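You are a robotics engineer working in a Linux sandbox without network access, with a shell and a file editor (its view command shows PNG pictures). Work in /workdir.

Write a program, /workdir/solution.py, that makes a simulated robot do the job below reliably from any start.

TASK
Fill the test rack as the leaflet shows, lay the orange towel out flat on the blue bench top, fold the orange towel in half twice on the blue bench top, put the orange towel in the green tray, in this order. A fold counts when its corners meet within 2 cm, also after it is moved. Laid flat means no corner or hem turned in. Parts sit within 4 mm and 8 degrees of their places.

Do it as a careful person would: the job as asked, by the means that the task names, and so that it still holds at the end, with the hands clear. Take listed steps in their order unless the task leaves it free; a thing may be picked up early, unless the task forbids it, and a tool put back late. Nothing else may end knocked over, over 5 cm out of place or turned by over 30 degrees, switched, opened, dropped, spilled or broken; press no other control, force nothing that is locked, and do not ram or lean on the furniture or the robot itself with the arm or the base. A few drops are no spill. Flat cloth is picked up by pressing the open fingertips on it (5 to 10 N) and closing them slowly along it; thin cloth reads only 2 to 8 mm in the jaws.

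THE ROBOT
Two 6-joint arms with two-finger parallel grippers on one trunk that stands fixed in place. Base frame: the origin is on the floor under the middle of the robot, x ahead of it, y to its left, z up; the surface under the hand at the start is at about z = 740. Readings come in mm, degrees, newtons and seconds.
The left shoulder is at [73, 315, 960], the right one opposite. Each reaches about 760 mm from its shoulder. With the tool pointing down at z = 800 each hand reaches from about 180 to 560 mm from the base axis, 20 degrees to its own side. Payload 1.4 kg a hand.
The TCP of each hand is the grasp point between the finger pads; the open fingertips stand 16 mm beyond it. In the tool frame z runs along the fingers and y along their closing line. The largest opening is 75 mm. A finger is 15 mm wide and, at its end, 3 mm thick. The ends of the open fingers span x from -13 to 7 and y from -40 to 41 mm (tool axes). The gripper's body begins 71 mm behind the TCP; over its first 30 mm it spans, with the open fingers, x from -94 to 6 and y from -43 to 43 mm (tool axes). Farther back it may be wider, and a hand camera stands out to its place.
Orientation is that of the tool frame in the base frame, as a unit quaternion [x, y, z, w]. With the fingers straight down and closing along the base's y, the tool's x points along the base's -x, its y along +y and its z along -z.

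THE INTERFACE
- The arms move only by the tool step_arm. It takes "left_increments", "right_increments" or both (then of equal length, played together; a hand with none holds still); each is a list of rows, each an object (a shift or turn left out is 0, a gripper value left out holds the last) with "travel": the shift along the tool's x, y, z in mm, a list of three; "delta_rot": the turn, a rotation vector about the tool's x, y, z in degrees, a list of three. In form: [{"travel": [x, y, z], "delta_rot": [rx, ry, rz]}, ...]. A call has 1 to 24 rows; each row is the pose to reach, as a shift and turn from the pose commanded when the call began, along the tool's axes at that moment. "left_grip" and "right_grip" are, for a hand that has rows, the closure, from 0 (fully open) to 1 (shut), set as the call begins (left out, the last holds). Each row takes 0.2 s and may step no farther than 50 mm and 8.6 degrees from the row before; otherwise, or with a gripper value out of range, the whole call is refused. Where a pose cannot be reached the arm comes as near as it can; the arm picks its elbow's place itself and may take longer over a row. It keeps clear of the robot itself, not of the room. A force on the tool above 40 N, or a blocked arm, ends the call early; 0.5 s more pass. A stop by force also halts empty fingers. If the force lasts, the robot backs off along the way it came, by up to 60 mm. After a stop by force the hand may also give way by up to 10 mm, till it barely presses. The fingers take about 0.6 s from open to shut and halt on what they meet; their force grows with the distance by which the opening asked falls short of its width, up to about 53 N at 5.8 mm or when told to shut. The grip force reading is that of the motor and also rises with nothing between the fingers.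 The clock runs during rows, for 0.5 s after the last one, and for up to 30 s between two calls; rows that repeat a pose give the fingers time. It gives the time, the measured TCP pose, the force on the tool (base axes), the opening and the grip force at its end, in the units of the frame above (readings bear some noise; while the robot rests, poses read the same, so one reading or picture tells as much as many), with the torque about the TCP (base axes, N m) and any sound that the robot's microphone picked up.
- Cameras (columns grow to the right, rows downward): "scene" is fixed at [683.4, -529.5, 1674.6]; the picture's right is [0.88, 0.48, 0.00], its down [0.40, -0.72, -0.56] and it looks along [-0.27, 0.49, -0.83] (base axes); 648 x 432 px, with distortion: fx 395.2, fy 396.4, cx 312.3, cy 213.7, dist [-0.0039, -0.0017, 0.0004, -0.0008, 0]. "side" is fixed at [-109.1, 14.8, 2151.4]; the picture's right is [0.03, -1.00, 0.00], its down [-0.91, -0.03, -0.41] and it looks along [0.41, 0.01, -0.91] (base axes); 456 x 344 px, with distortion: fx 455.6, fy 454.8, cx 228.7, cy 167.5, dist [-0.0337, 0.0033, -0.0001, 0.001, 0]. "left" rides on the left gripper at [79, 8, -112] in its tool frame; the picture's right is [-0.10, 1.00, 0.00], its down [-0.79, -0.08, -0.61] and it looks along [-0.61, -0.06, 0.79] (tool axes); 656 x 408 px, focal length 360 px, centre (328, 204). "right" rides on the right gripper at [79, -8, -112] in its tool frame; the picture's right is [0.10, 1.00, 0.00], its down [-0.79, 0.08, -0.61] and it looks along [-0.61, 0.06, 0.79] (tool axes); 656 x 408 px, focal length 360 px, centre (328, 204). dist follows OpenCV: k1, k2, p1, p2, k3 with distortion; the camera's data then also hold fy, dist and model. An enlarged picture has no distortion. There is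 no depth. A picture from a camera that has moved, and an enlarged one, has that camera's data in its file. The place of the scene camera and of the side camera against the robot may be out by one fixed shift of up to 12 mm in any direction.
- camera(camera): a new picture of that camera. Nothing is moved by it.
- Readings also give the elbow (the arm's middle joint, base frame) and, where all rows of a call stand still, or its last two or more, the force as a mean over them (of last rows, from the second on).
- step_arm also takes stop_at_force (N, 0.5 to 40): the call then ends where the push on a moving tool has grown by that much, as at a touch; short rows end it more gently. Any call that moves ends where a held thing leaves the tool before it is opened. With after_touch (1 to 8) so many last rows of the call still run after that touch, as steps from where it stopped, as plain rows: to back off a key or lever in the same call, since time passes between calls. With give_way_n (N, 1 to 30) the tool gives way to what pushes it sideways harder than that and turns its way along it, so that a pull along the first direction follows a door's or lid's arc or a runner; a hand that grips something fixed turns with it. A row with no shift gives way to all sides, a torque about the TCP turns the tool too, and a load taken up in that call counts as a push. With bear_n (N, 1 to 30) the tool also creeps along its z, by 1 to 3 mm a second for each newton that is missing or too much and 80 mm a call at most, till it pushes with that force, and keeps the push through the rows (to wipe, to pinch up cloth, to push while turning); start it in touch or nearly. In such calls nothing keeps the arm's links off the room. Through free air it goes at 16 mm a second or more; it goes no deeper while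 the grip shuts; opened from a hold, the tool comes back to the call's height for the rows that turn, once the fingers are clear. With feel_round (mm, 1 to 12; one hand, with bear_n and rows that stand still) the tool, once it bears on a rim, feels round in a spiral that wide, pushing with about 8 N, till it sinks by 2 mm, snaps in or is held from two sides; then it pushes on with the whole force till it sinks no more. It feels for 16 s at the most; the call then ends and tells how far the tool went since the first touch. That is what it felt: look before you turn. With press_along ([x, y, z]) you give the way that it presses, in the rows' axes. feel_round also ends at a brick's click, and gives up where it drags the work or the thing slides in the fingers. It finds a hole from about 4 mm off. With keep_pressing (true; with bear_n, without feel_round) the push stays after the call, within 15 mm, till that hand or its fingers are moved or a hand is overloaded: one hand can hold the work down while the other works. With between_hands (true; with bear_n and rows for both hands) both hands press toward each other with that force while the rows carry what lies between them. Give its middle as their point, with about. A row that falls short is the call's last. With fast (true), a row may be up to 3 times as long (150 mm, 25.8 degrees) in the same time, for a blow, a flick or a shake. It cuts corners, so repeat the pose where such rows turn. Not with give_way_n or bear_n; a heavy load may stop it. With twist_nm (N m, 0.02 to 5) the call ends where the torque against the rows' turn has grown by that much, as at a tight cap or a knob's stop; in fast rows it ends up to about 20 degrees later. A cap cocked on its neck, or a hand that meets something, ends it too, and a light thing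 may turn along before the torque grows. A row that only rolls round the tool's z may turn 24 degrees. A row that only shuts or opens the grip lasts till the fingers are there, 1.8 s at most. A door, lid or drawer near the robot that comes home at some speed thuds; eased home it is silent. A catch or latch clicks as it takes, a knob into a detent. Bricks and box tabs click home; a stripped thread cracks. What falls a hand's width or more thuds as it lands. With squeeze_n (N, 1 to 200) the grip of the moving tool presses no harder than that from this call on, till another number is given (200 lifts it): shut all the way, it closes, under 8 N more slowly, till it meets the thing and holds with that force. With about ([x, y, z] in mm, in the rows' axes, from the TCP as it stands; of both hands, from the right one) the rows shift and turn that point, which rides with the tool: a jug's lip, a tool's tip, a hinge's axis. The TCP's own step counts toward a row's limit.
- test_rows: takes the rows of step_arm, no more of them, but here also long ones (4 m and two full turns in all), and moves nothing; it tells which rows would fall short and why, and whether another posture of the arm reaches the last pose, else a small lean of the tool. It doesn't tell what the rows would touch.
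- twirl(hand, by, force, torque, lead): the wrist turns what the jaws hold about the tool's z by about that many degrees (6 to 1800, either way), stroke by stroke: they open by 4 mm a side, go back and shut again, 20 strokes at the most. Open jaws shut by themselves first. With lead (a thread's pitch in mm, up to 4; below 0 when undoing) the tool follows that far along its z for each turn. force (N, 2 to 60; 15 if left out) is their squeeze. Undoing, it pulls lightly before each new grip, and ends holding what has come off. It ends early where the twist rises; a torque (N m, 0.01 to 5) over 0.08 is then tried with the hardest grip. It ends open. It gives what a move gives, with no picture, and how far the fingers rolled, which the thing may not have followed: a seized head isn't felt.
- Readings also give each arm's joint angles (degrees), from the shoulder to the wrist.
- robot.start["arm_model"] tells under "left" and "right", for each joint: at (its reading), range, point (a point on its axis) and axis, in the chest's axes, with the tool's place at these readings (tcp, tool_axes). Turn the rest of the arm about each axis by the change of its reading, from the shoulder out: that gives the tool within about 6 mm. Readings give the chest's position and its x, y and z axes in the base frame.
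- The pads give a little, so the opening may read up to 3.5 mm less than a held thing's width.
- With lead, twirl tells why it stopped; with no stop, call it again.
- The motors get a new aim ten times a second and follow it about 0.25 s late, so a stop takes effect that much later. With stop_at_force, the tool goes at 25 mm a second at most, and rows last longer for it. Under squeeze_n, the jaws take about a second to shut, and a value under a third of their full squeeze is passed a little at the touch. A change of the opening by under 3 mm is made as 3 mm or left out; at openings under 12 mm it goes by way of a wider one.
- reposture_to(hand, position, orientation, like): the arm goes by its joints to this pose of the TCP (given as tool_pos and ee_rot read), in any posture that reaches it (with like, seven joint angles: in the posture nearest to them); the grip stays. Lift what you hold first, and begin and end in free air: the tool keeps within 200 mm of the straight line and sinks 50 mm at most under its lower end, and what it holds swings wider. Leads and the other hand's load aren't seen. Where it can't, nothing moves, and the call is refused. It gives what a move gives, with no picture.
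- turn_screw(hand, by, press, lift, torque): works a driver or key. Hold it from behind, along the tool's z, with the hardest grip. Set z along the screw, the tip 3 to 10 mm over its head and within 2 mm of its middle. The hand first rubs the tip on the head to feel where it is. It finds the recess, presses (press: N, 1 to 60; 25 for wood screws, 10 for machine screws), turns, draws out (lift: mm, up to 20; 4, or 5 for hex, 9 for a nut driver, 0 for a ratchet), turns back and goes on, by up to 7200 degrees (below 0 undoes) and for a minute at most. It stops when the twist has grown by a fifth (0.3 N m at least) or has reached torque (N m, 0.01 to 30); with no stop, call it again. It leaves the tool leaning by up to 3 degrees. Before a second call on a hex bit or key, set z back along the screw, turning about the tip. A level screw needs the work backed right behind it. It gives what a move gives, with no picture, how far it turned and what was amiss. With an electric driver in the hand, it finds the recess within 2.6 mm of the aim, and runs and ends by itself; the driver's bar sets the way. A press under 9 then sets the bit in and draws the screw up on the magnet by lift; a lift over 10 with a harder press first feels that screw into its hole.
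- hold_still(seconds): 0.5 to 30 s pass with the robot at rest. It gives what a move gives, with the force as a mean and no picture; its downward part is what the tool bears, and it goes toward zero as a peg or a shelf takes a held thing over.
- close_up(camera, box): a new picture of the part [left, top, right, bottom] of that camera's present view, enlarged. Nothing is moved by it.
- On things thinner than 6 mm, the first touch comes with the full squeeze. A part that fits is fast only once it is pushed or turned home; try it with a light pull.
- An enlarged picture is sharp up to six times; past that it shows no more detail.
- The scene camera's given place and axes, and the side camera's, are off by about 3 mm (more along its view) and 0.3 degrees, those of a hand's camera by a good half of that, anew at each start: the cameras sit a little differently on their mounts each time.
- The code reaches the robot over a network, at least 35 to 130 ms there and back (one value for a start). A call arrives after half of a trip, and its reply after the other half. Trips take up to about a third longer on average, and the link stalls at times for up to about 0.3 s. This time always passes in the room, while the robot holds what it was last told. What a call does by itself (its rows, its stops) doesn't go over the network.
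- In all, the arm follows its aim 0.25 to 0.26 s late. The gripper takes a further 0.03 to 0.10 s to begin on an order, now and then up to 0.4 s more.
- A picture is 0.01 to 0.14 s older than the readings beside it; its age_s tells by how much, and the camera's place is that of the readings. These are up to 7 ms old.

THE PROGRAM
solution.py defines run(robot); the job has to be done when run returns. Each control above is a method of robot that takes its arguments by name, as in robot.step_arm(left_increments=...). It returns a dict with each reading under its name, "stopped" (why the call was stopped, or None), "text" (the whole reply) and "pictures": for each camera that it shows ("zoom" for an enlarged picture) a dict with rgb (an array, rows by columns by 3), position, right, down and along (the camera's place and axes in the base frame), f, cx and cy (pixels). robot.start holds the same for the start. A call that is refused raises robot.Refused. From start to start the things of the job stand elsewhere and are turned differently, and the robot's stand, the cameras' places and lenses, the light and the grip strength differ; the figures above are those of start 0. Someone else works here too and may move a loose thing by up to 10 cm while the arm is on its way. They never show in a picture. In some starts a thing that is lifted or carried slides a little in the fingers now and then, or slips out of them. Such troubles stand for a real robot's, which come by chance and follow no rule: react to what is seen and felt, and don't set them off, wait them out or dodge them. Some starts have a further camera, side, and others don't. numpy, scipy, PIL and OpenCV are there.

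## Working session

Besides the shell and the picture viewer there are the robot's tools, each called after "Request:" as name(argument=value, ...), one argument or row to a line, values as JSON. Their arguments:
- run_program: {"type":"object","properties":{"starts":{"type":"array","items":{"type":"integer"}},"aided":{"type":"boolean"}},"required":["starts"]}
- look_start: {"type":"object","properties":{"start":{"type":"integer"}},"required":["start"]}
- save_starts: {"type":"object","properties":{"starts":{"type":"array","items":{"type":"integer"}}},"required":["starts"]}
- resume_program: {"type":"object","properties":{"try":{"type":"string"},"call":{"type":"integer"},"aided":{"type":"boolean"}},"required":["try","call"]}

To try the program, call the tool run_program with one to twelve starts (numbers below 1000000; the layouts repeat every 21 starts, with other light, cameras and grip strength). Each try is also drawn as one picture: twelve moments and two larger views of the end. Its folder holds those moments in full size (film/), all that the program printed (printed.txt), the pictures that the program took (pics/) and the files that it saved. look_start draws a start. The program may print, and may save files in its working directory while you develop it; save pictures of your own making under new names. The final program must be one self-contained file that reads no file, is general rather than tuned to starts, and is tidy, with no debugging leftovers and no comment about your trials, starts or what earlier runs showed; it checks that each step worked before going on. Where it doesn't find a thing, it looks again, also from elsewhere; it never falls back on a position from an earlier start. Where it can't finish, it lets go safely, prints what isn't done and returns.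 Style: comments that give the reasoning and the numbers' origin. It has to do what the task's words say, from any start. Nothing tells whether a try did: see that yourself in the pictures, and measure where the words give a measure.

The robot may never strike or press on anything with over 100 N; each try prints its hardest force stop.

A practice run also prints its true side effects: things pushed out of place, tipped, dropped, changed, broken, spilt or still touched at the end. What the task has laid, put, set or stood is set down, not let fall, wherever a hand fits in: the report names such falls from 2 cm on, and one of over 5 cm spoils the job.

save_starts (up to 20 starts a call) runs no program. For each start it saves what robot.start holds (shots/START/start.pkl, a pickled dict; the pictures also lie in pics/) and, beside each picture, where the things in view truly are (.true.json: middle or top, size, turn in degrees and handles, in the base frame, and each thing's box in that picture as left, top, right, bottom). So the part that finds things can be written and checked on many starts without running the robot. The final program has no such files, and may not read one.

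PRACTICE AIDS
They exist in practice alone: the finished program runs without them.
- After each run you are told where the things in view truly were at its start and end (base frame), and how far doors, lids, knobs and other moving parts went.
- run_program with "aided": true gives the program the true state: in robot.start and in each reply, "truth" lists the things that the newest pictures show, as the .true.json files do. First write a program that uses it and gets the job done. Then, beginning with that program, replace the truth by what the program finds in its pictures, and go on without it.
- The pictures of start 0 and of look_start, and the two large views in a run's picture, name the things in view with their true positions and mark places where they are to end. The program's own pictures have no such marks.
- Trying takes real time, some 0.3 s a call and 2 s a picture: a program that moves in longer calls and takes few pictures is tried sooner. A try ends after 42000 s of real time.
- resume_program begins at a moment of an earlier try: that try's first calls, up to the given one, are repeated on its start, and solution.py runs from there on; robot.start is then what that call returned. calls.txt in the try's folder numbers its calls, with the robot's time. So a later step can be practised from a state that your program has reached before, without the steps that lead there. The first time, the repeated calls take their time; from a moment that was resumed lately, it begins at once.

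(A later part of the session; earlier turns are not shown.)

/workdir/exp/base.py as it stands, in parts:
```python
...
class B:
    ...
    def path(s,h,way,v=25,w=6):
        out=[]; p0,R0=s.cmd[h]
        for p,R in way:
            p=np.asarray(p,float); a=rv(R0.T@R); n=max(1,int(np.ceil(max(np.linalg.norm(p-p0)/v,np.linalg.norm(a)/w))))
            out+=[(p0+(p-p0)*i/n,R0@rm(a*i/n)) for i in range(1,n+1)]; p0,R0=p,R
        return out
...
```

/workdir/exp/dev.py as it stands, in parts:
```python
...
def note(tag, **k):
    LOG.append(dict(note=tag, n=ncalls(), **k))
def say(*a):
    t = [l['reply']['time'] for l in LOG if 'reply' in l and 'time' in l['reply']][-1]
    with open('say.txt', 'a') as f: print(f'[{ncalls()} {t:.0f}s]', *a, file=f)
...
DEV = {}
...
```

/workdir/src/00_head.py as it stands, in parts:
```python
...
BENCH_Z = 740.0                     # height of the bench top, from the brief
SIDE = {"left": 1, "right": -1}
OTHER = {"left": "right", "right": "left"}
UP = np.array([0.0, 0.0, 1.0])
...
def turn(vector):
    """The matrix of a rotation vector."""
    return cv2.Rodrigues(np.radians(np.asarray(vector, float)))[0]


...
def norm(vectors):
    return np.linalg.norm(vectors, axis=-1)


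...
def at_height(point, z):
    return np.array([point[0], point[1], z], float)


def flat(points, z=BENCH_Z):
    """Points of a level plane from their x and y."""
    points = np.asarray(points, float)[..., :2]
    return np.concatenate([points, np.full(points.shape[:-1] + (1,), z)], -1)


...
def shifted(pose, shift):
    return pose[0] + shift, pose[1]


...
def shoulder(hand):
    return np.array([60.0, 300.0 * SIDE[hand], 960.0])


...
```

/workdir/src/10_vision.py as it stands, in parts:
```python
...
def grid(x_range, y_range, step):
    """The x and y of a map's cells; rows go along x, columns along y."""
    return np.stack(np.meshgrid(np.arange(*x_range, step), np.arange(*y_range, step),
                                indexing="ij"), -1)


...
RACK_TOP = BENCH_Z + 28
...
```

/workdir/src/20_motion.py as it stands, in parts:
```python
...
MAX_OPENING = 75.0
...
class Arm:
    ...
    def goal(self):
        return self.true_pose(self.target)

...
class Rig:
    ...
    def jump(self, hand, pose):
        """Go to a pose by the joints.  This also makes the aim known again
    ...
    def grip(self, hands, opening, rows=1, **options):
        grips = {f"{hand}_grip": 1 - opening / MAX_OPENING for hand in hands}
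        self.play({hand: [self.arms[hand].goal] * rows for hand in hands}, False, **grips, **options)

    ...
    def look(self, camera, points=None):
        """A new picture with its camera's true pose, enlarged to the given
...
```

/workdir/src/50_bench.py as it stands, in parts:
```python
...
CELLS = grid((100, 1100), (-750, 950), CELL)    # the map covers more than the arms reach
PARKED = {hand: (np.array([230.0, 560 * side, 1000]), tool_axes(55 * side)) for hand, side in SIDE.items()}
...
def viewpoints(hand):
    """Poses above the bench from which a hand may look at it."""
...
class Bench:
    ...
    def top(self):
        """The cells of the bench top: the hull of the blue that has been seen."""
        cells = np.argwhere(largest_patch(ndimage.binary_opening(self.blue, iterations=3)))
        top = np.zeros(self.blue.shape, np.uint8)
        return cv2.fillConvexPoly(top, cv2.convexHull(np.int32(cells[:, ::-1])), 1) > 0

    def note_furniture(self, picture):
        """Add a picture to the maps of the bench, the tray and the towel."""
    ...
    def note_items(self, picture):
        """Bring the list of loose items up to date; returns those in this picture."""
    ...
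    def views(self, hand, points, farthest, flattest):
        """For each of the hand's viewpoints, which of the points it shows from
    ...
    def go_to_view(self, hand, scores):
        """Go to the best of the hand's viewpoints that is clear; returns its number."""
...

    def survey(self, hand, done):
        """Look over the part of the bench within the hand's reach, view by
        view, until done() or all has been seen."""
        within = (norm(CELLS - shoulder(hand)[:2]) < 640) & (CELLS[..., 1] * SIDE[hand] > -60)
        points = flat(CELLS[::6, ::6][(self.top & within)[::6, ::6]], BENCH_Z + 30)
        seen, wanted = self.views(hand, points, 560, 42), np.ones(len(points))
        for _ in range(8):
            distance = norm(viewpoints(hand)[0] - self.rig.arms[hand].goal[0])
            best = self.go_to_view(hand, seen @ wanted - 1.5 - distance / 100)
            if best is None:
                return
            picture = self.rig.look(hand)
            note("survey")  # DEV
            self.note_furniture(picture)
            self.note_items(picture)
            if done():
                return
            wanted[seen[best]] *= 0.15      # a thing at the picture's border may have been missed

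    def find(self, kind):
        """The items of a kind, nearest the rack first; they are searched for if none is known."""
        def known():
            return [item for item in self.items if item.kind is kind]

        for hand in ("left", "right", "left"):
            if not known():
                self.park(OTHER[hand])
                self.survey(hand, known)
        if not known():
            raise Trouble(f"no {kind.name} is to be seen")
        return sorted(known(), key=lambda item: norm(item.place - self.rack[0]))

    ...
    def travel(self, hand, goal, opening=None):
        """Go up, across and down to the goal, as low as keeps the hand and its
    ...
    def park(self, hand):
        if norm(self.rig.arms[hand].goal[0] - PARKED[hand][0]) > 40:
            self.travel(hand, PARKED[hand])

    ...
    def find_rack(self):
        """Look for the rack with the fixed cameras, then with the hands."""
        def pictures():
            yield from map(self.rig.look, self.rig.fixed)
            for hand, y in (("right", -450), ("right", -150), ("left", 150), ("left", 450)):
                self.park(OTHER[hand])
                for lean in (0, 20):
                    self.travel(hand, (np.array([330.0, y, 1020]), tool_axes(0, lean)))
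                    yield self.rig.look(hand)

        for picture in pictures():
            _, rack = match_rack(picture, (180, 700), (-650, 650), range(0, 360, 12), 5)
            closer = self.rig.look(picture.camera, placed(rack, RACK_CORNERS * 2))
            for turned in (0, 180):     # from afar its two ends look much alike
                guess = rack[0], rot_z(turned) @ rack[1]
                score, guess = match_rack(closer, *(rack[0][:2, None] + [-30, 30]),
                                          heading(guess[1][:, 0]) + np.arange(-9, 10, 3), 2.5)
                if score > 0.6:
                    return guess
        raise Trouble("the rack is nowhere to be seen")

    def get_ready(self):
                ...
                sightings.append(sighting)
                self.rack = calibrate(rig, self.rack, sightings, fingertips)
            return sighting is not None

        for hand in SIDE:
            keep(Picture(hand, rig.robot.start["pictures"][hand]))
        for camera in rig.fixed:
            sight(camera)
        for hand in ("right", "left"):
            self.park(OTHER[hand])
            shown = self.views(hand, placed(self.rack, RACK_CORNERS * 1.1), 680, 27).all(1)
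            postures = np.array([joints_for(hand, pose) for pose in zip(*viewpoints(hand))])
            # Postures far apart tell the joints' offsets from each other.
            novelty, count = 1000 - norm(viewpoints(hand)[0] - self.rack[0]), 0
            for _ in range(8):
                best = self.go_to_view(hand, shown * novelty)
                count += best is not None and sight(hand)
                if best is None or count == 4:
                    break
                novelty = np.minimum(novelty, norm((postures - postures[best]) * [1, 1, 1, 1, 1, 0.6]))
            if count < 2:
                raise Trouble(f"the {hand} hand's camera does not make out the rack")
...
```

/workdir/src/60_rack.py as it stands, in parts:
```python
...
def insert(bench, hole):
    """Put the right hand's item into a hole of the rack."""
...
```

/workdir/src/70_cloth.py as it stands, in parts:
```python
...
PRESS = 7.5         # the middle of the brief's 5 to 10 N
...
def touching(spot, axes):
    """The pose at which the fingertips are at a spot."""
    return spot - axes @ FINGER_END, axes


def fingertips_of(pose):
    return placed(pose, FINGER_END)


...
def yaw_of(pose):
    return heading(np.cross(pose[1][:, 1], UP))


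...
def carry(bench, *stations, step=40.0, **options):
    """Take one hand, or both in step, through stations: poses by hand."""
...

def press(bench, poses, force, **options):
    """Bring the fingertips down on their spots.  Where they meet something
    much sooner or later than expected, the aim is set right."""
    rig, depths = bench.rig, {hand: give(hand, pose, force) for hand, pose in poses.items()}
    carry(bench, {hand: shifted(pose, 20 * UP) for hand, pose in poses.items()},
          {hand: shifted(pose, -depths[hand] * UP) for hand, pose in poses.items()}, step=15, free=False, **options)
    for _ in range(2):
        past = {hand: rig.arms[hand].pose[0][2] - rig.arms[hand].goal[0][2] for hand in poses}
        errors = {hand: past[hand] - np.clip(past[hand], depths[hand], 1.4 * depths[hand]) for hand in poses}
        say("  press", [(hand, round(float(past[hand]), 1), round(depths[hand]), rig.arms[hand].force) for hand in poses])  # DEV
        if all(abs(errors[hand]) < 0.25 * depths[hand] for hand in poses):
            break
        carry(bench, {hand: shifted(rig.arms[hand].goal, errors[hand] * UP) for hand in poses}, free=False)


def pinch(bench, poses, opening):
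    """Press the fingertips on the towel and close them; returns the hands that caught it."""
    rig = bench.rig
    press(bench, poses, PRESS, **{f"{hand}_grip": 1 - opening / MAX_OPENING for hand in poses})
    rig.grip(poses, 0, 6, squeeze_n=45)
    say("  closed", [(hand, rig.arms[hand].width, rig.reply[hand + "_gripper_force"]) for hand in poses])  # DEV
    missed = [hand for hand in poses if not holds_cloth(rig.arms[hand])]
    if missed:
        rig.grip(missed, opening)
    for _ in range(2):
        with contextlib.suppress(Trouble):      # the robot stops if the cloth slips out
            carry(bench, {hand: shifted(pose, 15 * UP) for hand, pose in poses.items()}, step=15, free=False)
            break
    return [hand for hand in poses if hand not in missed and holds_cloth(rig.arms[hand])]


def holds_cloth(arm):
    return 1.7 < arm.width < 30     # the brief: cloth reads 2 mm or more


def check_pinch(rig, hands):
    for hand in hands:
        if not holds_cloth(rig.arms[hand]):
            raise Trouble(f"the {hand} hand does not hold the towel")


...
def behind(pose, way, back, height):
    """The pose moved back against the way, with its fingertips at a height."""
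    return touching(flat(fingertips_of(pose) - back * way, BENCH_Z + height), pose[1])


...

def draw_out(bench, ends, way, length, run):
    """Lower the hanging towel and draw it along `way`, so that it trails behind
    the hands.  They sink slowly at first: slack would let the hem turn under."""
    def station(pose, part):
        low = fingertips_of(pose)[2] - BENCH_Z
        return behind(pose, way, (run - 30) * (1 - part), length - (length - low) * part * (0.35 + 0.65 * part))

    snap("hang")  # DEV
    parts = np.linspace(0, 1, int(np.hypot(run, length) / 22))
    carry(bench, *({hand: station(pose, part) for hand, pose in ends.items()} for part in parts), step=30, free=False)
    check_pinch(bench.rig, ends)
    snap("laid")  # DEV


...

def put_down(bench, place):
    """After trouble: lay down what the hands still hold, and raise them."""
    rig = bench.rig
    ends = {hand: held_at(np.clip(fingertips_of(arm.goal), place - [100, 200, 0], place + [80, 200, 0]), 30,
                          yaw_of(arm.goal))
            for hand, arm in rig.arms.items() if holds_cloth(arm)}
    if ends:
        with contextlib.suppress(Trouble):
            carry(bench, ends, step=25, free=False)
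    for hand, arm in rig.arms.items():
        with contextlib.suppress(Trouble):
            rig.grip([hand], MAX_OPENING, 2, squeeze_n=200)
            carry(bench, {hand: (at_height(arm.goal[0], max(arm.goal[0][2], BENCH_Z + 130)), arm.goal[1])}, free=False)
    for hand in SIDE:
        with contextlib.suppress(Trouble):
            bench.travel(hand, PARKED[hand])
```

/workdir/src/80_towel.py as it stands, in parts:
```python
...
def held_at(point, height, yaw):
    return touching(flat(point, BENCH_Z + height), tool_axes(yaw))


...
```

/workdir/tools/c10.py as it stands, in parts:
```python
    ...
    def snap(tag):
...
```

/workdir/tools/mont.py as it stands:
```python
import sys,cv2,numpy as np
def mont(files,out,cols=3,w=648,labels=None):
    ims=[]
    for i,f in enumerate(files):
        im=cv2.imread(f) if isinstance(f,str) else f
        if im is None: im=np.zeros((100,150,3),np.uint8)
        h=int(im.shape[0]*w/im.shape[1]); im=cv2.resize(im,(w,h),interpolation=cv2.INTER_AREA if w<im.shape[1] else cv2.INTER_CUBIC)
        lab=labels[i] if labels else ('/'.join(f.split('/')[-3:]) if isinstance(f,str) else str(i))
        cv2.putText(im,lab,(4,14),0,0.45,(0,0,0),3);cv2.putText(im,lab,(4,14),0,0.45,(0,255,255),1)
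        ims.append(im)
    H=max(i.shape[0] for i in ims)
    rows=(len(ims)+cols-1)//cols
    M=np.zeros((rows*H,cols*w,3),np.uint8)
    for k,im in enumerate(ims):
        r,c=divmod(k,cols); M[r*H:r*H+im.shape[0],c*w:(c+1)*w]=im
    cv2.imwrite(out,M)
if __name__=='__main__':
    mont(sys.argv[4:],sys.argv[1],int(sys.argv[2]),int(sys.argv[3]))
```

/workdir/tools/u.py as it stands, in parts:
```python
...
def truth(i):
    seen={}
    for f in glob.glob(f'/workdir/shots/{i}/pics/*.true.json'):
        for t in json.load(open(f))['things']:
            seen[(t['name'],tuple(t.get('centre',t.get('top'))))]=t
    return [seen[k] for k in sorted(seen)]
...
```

```bash
cd /workdir; cat > tools/g5.py <<'E'
import sys; sys.path.insert(0,'/workdir/tools')
import u, numpy as np
for s in range(21):
    T={t['name']:t for t in u.truth(s)}
    if s==0: print([(k,v) for k,v in T.items() if 'leaf' in k or 'tray' in k or 'towel' in k])
    g=lambda w:[v for k,v in T.items() if w in k]
    p=lambda v:np.int32(v[0].get('top',v[0].get('centre'))[:2]).tolist() if v else None
    l=g('leaflet')
    print(s,'bench',p(g('blue bench')),'rack',p(g('rack')),'tray',p(g('tray')),g('tray')[0].get('yaw') if g('tray') else '','leaflet',p(l),l[0].get('yaw') if l else '','towel',p(g('towel')))
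E
python3 tools/g5.py; grep -h " place " runs/015*/say.txt runs/016*/say.txt -H | sed 's/runs.//; s/.say.txt.*place//' | tr '\n' ' '
```

```text
[('green tray', {'name': 'green tray', 'top': [530.0, -350.0, 744.0], 'size': [238.0, 188.0], 'yaw': -90.0}), ('orange towel', {'name': 'orange towel', 'centre': [586.0, 337.0, 762.0], 'corners': [[653.0, 234.0, 743.0], [605.0, 432.0, 753.0], [497.0, 459.0, 757.0], [509.0, 291.0, 753.0]], 'top_z': 816.0, 'own_corners': [[588.0, 374.0, 743.0], [655.0, 268.0, 744.0], [582.0, 230.0, 769.0], [496.0, 429.0, 743.0]], 'lies_open': 0.29, 'box': [244, 266, 302, 351]})]
0 bench [615, -10] rack [345, -330] tray [530, -350] -90.0 leaflet None  towel [586, 337]
1 bench [715, -10] rack [445, -330] tray [630, -350] -90.0 leaflet None  towel [693, 331]
2 bench [565, 140] rack [295, -180] tray [480, -200] -90.0 leaflet None  towel [499, 417]
3 bench [565, 40] rack [295, -280] tray [480, -300] -90.0 leaflet None  towel [521, 330]
4 bench [665, 40] rack [395, -280] tray [580, -300] -90.0 leaflet None  towel [604, 316]
5 bench [615, -10] rack [345, -330] tray [530, -350] -90.0 leaflet None  towel [486, 238]
6 bench [665, -10] rack [395, -330] tray [580, -350] -90.0 leaflet None  towel [581, 256]
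7 bench [665, 40] rack [395, -280] tray [580, -300] -90.0 leaflet None  towel [573, 321]
8 bench [665, 40] rack [395, -280] tray [580, -300] -90.0 leaflet None  towel [647, 346]
9 bench [665, 40] rack [395, -280] tray [580, -300] -90.0 leaflet None  towel [598, 319]
10 bench [565, 40] rack [295, -280] tray [480, -300] -90.0 leaflet None  towel [511, 342]
11 bench [615, -10] rack [345, -330] tray [530, -350] -90.0 leaflet None  towel [582, 343]
12 bench [665, 40] rack [395, -280] tray [580, -300] -90.0 leaflet None  towel [604, 329]
13 bench [515, 190] rack [245, -130] tray [430, -150] -90.0 leaflet None  towel [446, 458]
14 bench [615, 90] rack [345, -230] tray [530, -250] -90.0 leaflet None  towel [586, 375]
15 bench [565, 40] rack [295, -280] tray [480, -300] -90.0 leaflet None  towel [501, 398]
16 bench [565, 40] rack [295, -280] tray [480, -300] -90.0 leaflet None  towel [517, 315]
17 bench [615, -10] rack [345, -330] tray [530, -350] -90.0 leaflet None  towel [568, 289]
18 bench [615, 90] rack [345, -230] tray [530, -250] -90.0 leaflet None  towel [567, 361]
19 bench [665, 40] rack [395, -280] tray [580, -300] -90.0 leaflet None  towel [639, 321]
20 bench [565, 40] rack [295, -280] tray [480, -300] -90.0 leaflet None  towel [489, 398]
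015_start63 [410.  35. 740.] 015_start64 [495.  30. 740.] 015_start65 [395. 185. 740.] 015_start67 [445.  90. 740.] 015_start68 [405.  35. 740.] 015_start69 [450.  40. 740.] 015_start70 [450.  85. 740.] 015_start73 [395.  90. 740.] 015_start74 [400.  40. 740.] 015_start76 [395. 235. 740.] 015_start77 [410. 135. 740.] 015_start80 [405.  55. 740.] 016_start100 [395.  80. 740.] 016_start84 [400.  30. 740.] 016_start85 [500.  40. 740.] 016_start86 [395. 180. 740.] 016_start87 [395.  95. 740.] 016_start89 [400.  35. 740.] 016_start90 [460.  35. 740.] 016_start92 [455.  90. 740.] 016_start93 [445.  85. 740.] 016_start96 [450.  85. 740.] 016_start97 [395. 225. 740.] 
```

```bash
cd /workdir; grep -h "items" runs/014*/say.txt | sed 's/.*leaflet/leaflet/' | cut -c1-120; grep -h "items" runs/014*/say.txt -l | tr '\n' ' '; python3 tools/mont.py v/p.png 2 800 $(ls runs/016_start85/film/* | sed -n '6p;9p') $(ls runs/016_start97/film/* | sed -n '6p') $(ls runs/016_start93/film/* | sed -n '9p')
```

```text
leaflet [700.9 -69.8 740. ] 11 230.72774865200242 tray [ 425. -490.  740.  640. -215.  770.]
leaflet [768.5  15.6 740. ] -6 228.93299589514766 tray [ 525. -490.  740.  740. -205.  770.]
leaflet [666.7 110.8 740. ] 11 240.04326507106617 tray [ 375. -335.  740.  585.  -70.  770.]
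leaflet [646.2 -31.3 740. ] 11 230.23745831415695 tray [ 375. -430.  740.  585. -160.  770.]
leaflet [712.3  -3.3 740. ] 6 230.92307027556762 tray [ 425. -485.  740.  635. -195.  770.]
leaflet [735.3  -1.5 740. ] -6 227.4404401098327 tray [ 475. -430.  740.  685. -170.  770.]
leaflet [724.5  10.1 740. ] -6 227.4404401098327 tray [ 465. -435.  740.  685. -160.  770.]
leaflet [618.6  66.7 740. ] 11 241.51413608460254 tray [ 325. -280.  740.  535.   -5.  770.]
leaflet [627.4 -17.5 740. ] 11 231.70832932769332 tray [ 375. -435.  740.  585. -140.  770.]
leaflet [655.  112.5 740. ] 0 232.5 tray [ 375. -435.  740.  585. -165.  770.]
leaflet [665.3 -11.8 740. ] -6 227.68919940738516 tray [ 425. -380.  740.  635. -120.  770.]
leaflet [626.8 111.9 740. ] 6 229.67927378780516 tray [ 380. -440.  740.  585. -170.  770.]
runs/014_start42/say.txt runs/014_start43/say.txt runs/014_start44/say.txt runs/014_start45/say.txt runs/014_start47/say.txt runs/014_start49/say.txt runs/014_start51/say.txt runs/014_start55/say.txt runs/014_start57/say.txt runs/014_start58/say.txt runs/014_start60/say.txt runs/014_start62/say.txt 
```

View /workdir/v/p.png

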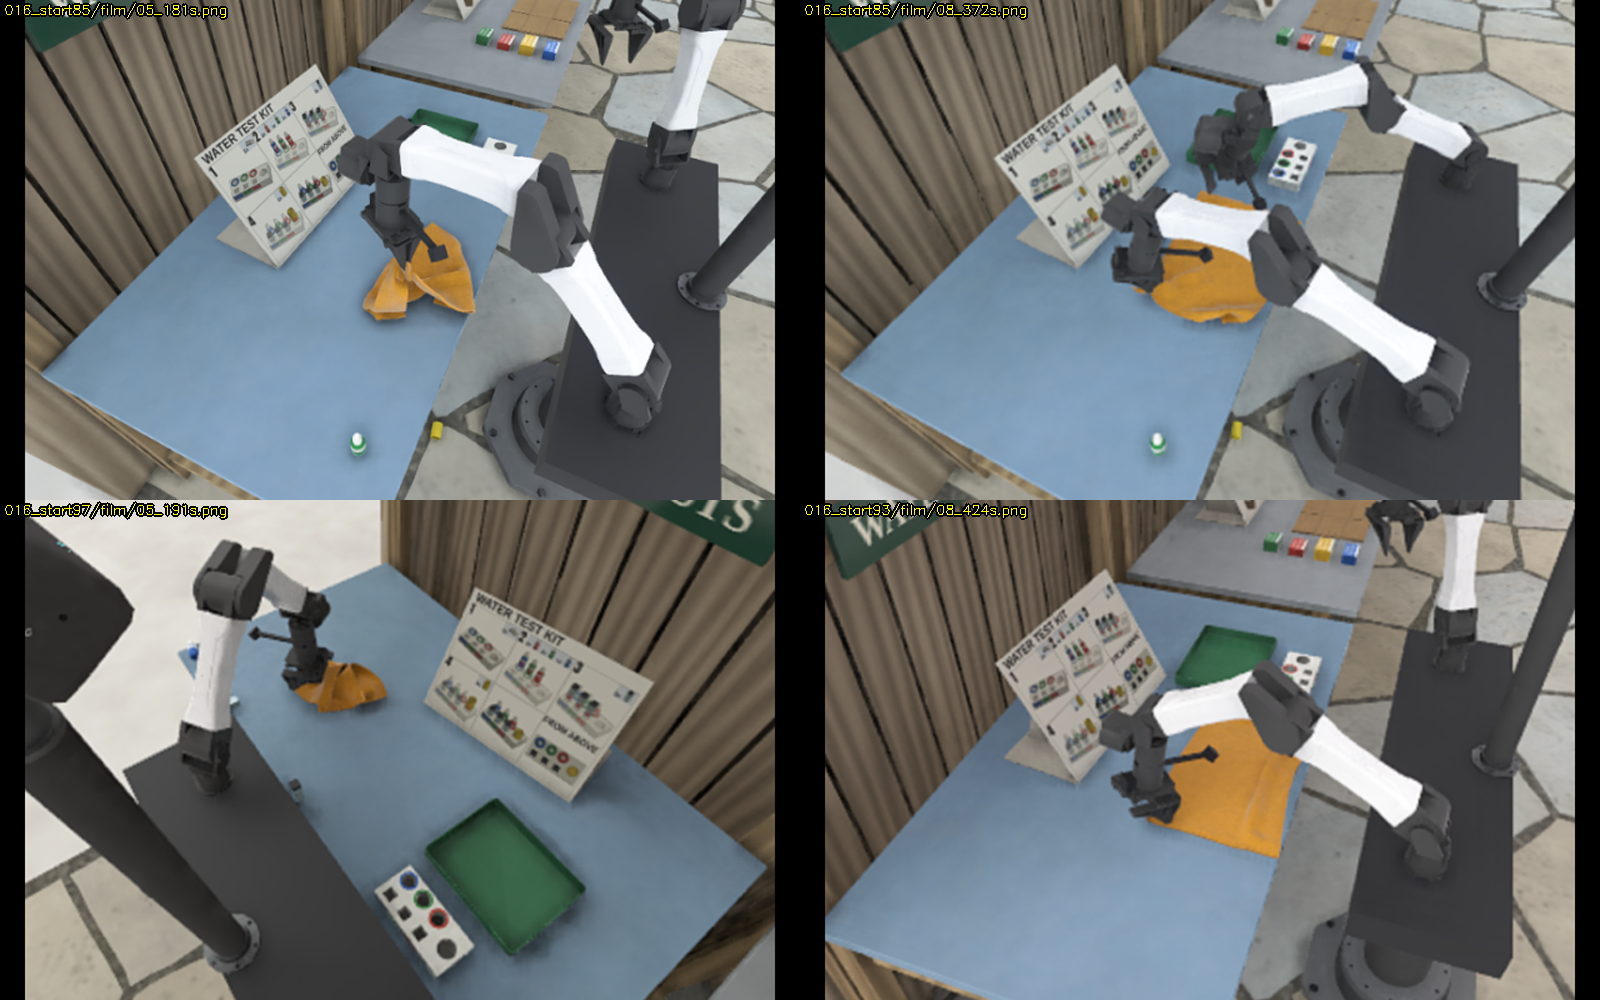

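```bash
cd /workdir; cp -r src src_016; python3 - <<'E'
import re
p='src/50_bench.py'; s=open(p).read()
old=s[s.index('    def survey(self, hand, done):'):s.index('    def find(self, kind):')]
new='''    def scan(self, hand, points, farthest, flattest, count):
        """Pictures from up to `count` viewpoints that between them show the points."""
        seen, wanted = self.views(hand, points, farthest, flattest), np.ones(len(points))
        for _ in range(count):
            distance = norm(viewpoints(hand)[0] - self.rig.arms[hand].goal[0])
            best = self.go_to_view(hand, seen @ wanted - 1.5 - distance / 100)
            if best is None:
                return
            yield self.rig.look(hand)
            wanted[seen[best]] *= 0.15      # a thing at the picture's border may have been missed

    def survey(self, hand, done):
        """Look over the part of the bench within the hand's reach, view by
        view, until done() or all has been seen."""
        within = (norm(CELLS - shoulder(hand)[:2]) < 640) & (CELLS[..., 1] * SIDE[hand] > -60)
        points = flat(CELLS[::6, ::6][(self.top & within)[::6, ::6]], BENCH_Z + 30)
        for picture in self.scan(hand, points, 560, 42, 8):
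            note("survey")  # DEV
            self.note_furniture(picture)
            self.note_items(picture)
            if done():
                return

'''
s=s.replace(old,new)
old=s[s.index('            for hand, y in (("right", -450)'):s.index('        for picture in pictures():')]
new='''            for hand in ("right", "left"):
                self.park(OTHER[hand])
                points = grid((200, 560), (-20, 520), 30).reshape(-1, 2) * [1, SIDE[hand]]
                yield from self.scan(hand, flat(points, RACK_TOP), 600, 35, 6)

'''
s=s.replace(old,new); open(p,'w').write(s)

p='src/70_cloth.py'; s=open(p).read()
old=s[s.index('def pinch(bench, poses, opening):'):s.index('def holds_cloth')]
new=old.replace('def pinch(bench, poses, opening):','def pinch(bench, poses, opening, force=PRESS):').replace('press(bench, poses, PRESS,','press(bench, poses, force,')
s=s.replace(old,new)
old=s[s.index('def draw_out('):s.index('def put_down(')]
new='''def tilted(pose, way, angle):
    """The pose with the hand tipped towards the way, about its fingertips."""
    return touching(fingertips_of(pose), turn(angle * np.cross(UP, way)) @ pose[1])


def draw_out(bench, ends, way, length, run, tilt=0.0):
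    """Lower the hanging towel and draw it along `way`, so that it trails behind
    the hands.  They sink slowly at first: slack would let the hem turn under.
    Meanwhile they tip over by `tilt`."""
    def station(pose, part):
        low = fingertips_of(pose)[2] - BENCH_Z
        pose = behind(pose, way, (run - 30) * (1 - part), length - (length - low) * part * (0.35 + 0.65 * part))
        return tilted(pose, way, tilt * min(1.25 * part, 1))

    snap("hang")  # DEV
    parts = np.linspace(0, 1, int(np.hypot(run, length) / 22))
    carry(bench, *({hand: station(pose, part) for hand, pose in ends.items()} for part in parts), step=30, free=False)
    check_pinch(bench.rig, ends)
    snap("laid")  # DEV


def let_go(bench, hands, opening=MAX_OPENING):
    """Open the jaws and draw the fingers back along themselves."""
    rig = bench.rig
    rig.grip(hands, opening, 2, squeeze_n=200)
    back = {hand: shifted(rig.arms[hand].goal, -45 * rig.arms[hand].goal[1][:, 2]) for hand in hands}
    carry(bench, back, {hand: shifted(pose, 50 * UP) for hand, pose in back.items()}, step=25, free=False)


'''
s=s.replace(old,new)
old=s[s.index('def put_down('):]
new='''def put_down(bench, place):
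    """After trouble: lay down what the hands still hold, about the work place, and park them."""
    rig = bench.rig
    for hand, arm in rig.arms.items():
        if arm.astray:
            with contextlib.suppress(Trouble):
                rig.jump(hand, shifted(arm.pose, 10 * UP))
    ends = {}
    for hand, arm in rig.arms.items():
        if holds_cloth(arm):
            spot = fingertips_of(arm.goal)
            if spot[2] > BENCH_Z + 60:
                spot = np.clip(spot, place - [60, 170, 0], place + [80, 250, 0])
            ends[hand] = held_at(spot, 30, yaw_of(arm.goal))
    if ends:
        with contextlib.suppress(Trouble):
            carry(bench, {hand: (at_height(pose[0], rig.arms[hand].goal[0][2]), pose[1]) for hand, pose in ends.items()},
                  ends, step=30, free=False)
    for hand, arm in rig.arms.items():
        with contextlib.suppress(Trouble):
            rig.grip([hand], MAX_OPENING, 2, squeeze_n=200)
            carry(bench, {hand: (at_height(arm.goal[0], max(arm.goal[0][2], BENCH_Z + 130)), arm.goal[1])}, free=False)
    for hand in SIDE:
        with contextlib.suppress(Trouble):
            bench.travel(hand, PARKED[hand])


'''
s=s.replace(old,new); open(p,'w').write(s)
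E
grep -n "s now the measured one" -B3 -A3 runs/015_start63/say.txt | cut -c1-260 | head -20; grep -h "out of reach" -B4 runs/016_start87/say.txt | cut -c1-200 | head -12
```

```text
227-[465 896s]   press [('right', 13.2, 15, array([-2. , -0.8,  7.6]))]
228-[466 899s]   closed [('right', 3.8, 53.1)]
229-[467 901s] pinch right corner 1 3 inset 34 open 56 in 118 yaw 118 lean 0 w 3.8 True
230:[468 903s] TROUBLE a move ended early: stopped in row 7 (right hand): the held thing left the tool; the commanded pose is now the measured one
231-[485 936s] snap flat [[354, 338, 743], [435, -3, 743], [337, 177, 743], [315, 206, 777]] 0.37 w [75.0, 75.0] wall 4454
232-[485 936s] RECT flat [344.8 175.6] 7 [165.9 370. ] area 0.381 fill 0.674 gaps [94, 50, 33, 9] lines 1334 sure 0.99 true [350  49 204 141 161 243] 0.37
233-[485 936s] OPEN
[88 190s] snap laid [[384, 148, 749], [457, 51, 745], [306, 163, 743], [323, 256, 871]] 0.26 w [3.8, 75.0] wall 761
[96 204s]   press [('right', 17.0, 18, array([2.5, 1.2, 9.7]))]
[97 207s]   closed [('right', 9.5, 40.5)]
[98 209s] pinch right corner 1 64 inset 34 open 56 in 74 yaw 74 lean 8 w 9.0 True
[99 210s] TROUBLE a move ended early: out of reach
--
[130 268s] snap laid [[404, 195, 748], [447, 64, 750], [319, 110, 743], [359, 267, 921]] 0.27 w [5.5, 75.0] wall 1496
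[138 284s]   press [('right', 28.4, 24, array([-7.8, -7.1,  9.6]))]
[139 287s]   closed [('right', 7.0, 46.2)]
[140 289s] pinch right corner 1 73 inset 34 open 56 in 145 yaw 105 lean 40 w 7.0 True
[141 291s] TROUBLE a move ended early: out of reach
--
```

```bash
cd /workdir; cat > tools/f3.py <<'E'
# f3.py runs: flat lays: where the lower corners hang (trailing, inward, below) and the side's length afterwards
import sys,re,glob,numpy as np
rows=[]
for r in sys.argv[1].split(','):
  for d in sorted(glob.glob(f'/workdir/runs/{r}_start*')):
    T=open(d+'/say.txt').read().splitlines(); hang=laid=None; pin={}
    for l in T:
        m=re.search(r'\[(\d+) .*snap (\w+) (\[\[.*\]\]) ([\d.]+) w \[(.*)\]',l)
        p=re.search(r'pinch (\w+) corner (\d) (\d+)',l)
        if p: pin[p.group(1)]=int(p.group(3))
        if not m: continue
        c=np.array(eval(m.group(3)),float); w=eval(m.group(5))
        if m.group(2)=='hang': hang=c,w
        if m.group(2)=='laid': laid=c,float(m.group(4))
        if m.group(2)=='flat' and laid and laid[1]>.66 and hang:
            h,w=hang; top=np.argsort(-h[:,2])[:2]; top=top[np.argsort(-h[top,1])]; way=np.sign(laid[0][top,0].mean()-h[top,0].mean())
            for k,(t,side) in enumerate(zip(top,(1,-1))):
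                b=3-t; v=h[b]-h[t]
                rows.append((np.linalg.norm(c[b]-c[t]),d[-3:],m.group(1),'LR'[k],int(way),int(-way*v[0]),int(-side*v[1]),int(h[b,2]-740),w[k],pin[('left','right')[k]],int(np.linalg.norm(laid[0][b]-laid[0][t])),int(np.linalg.norm(c[b]-laid[0][b]))))
            laid=None
print('len start n hand way trail inward z w off laidlen movedAfter')
for r in sorted(rows): print(int(r[0]),*r[1:])
E
python3 tools/f3.py 015,016 | column -t | awk '{printf "%s%s", $0, (NR%2?"   |  ":"\n")}'
```

```text
bash: column: command not found
Exception ignored on flushing sys.stdout:
BrokenPipeError: [Errno 32] Broken pipe
```

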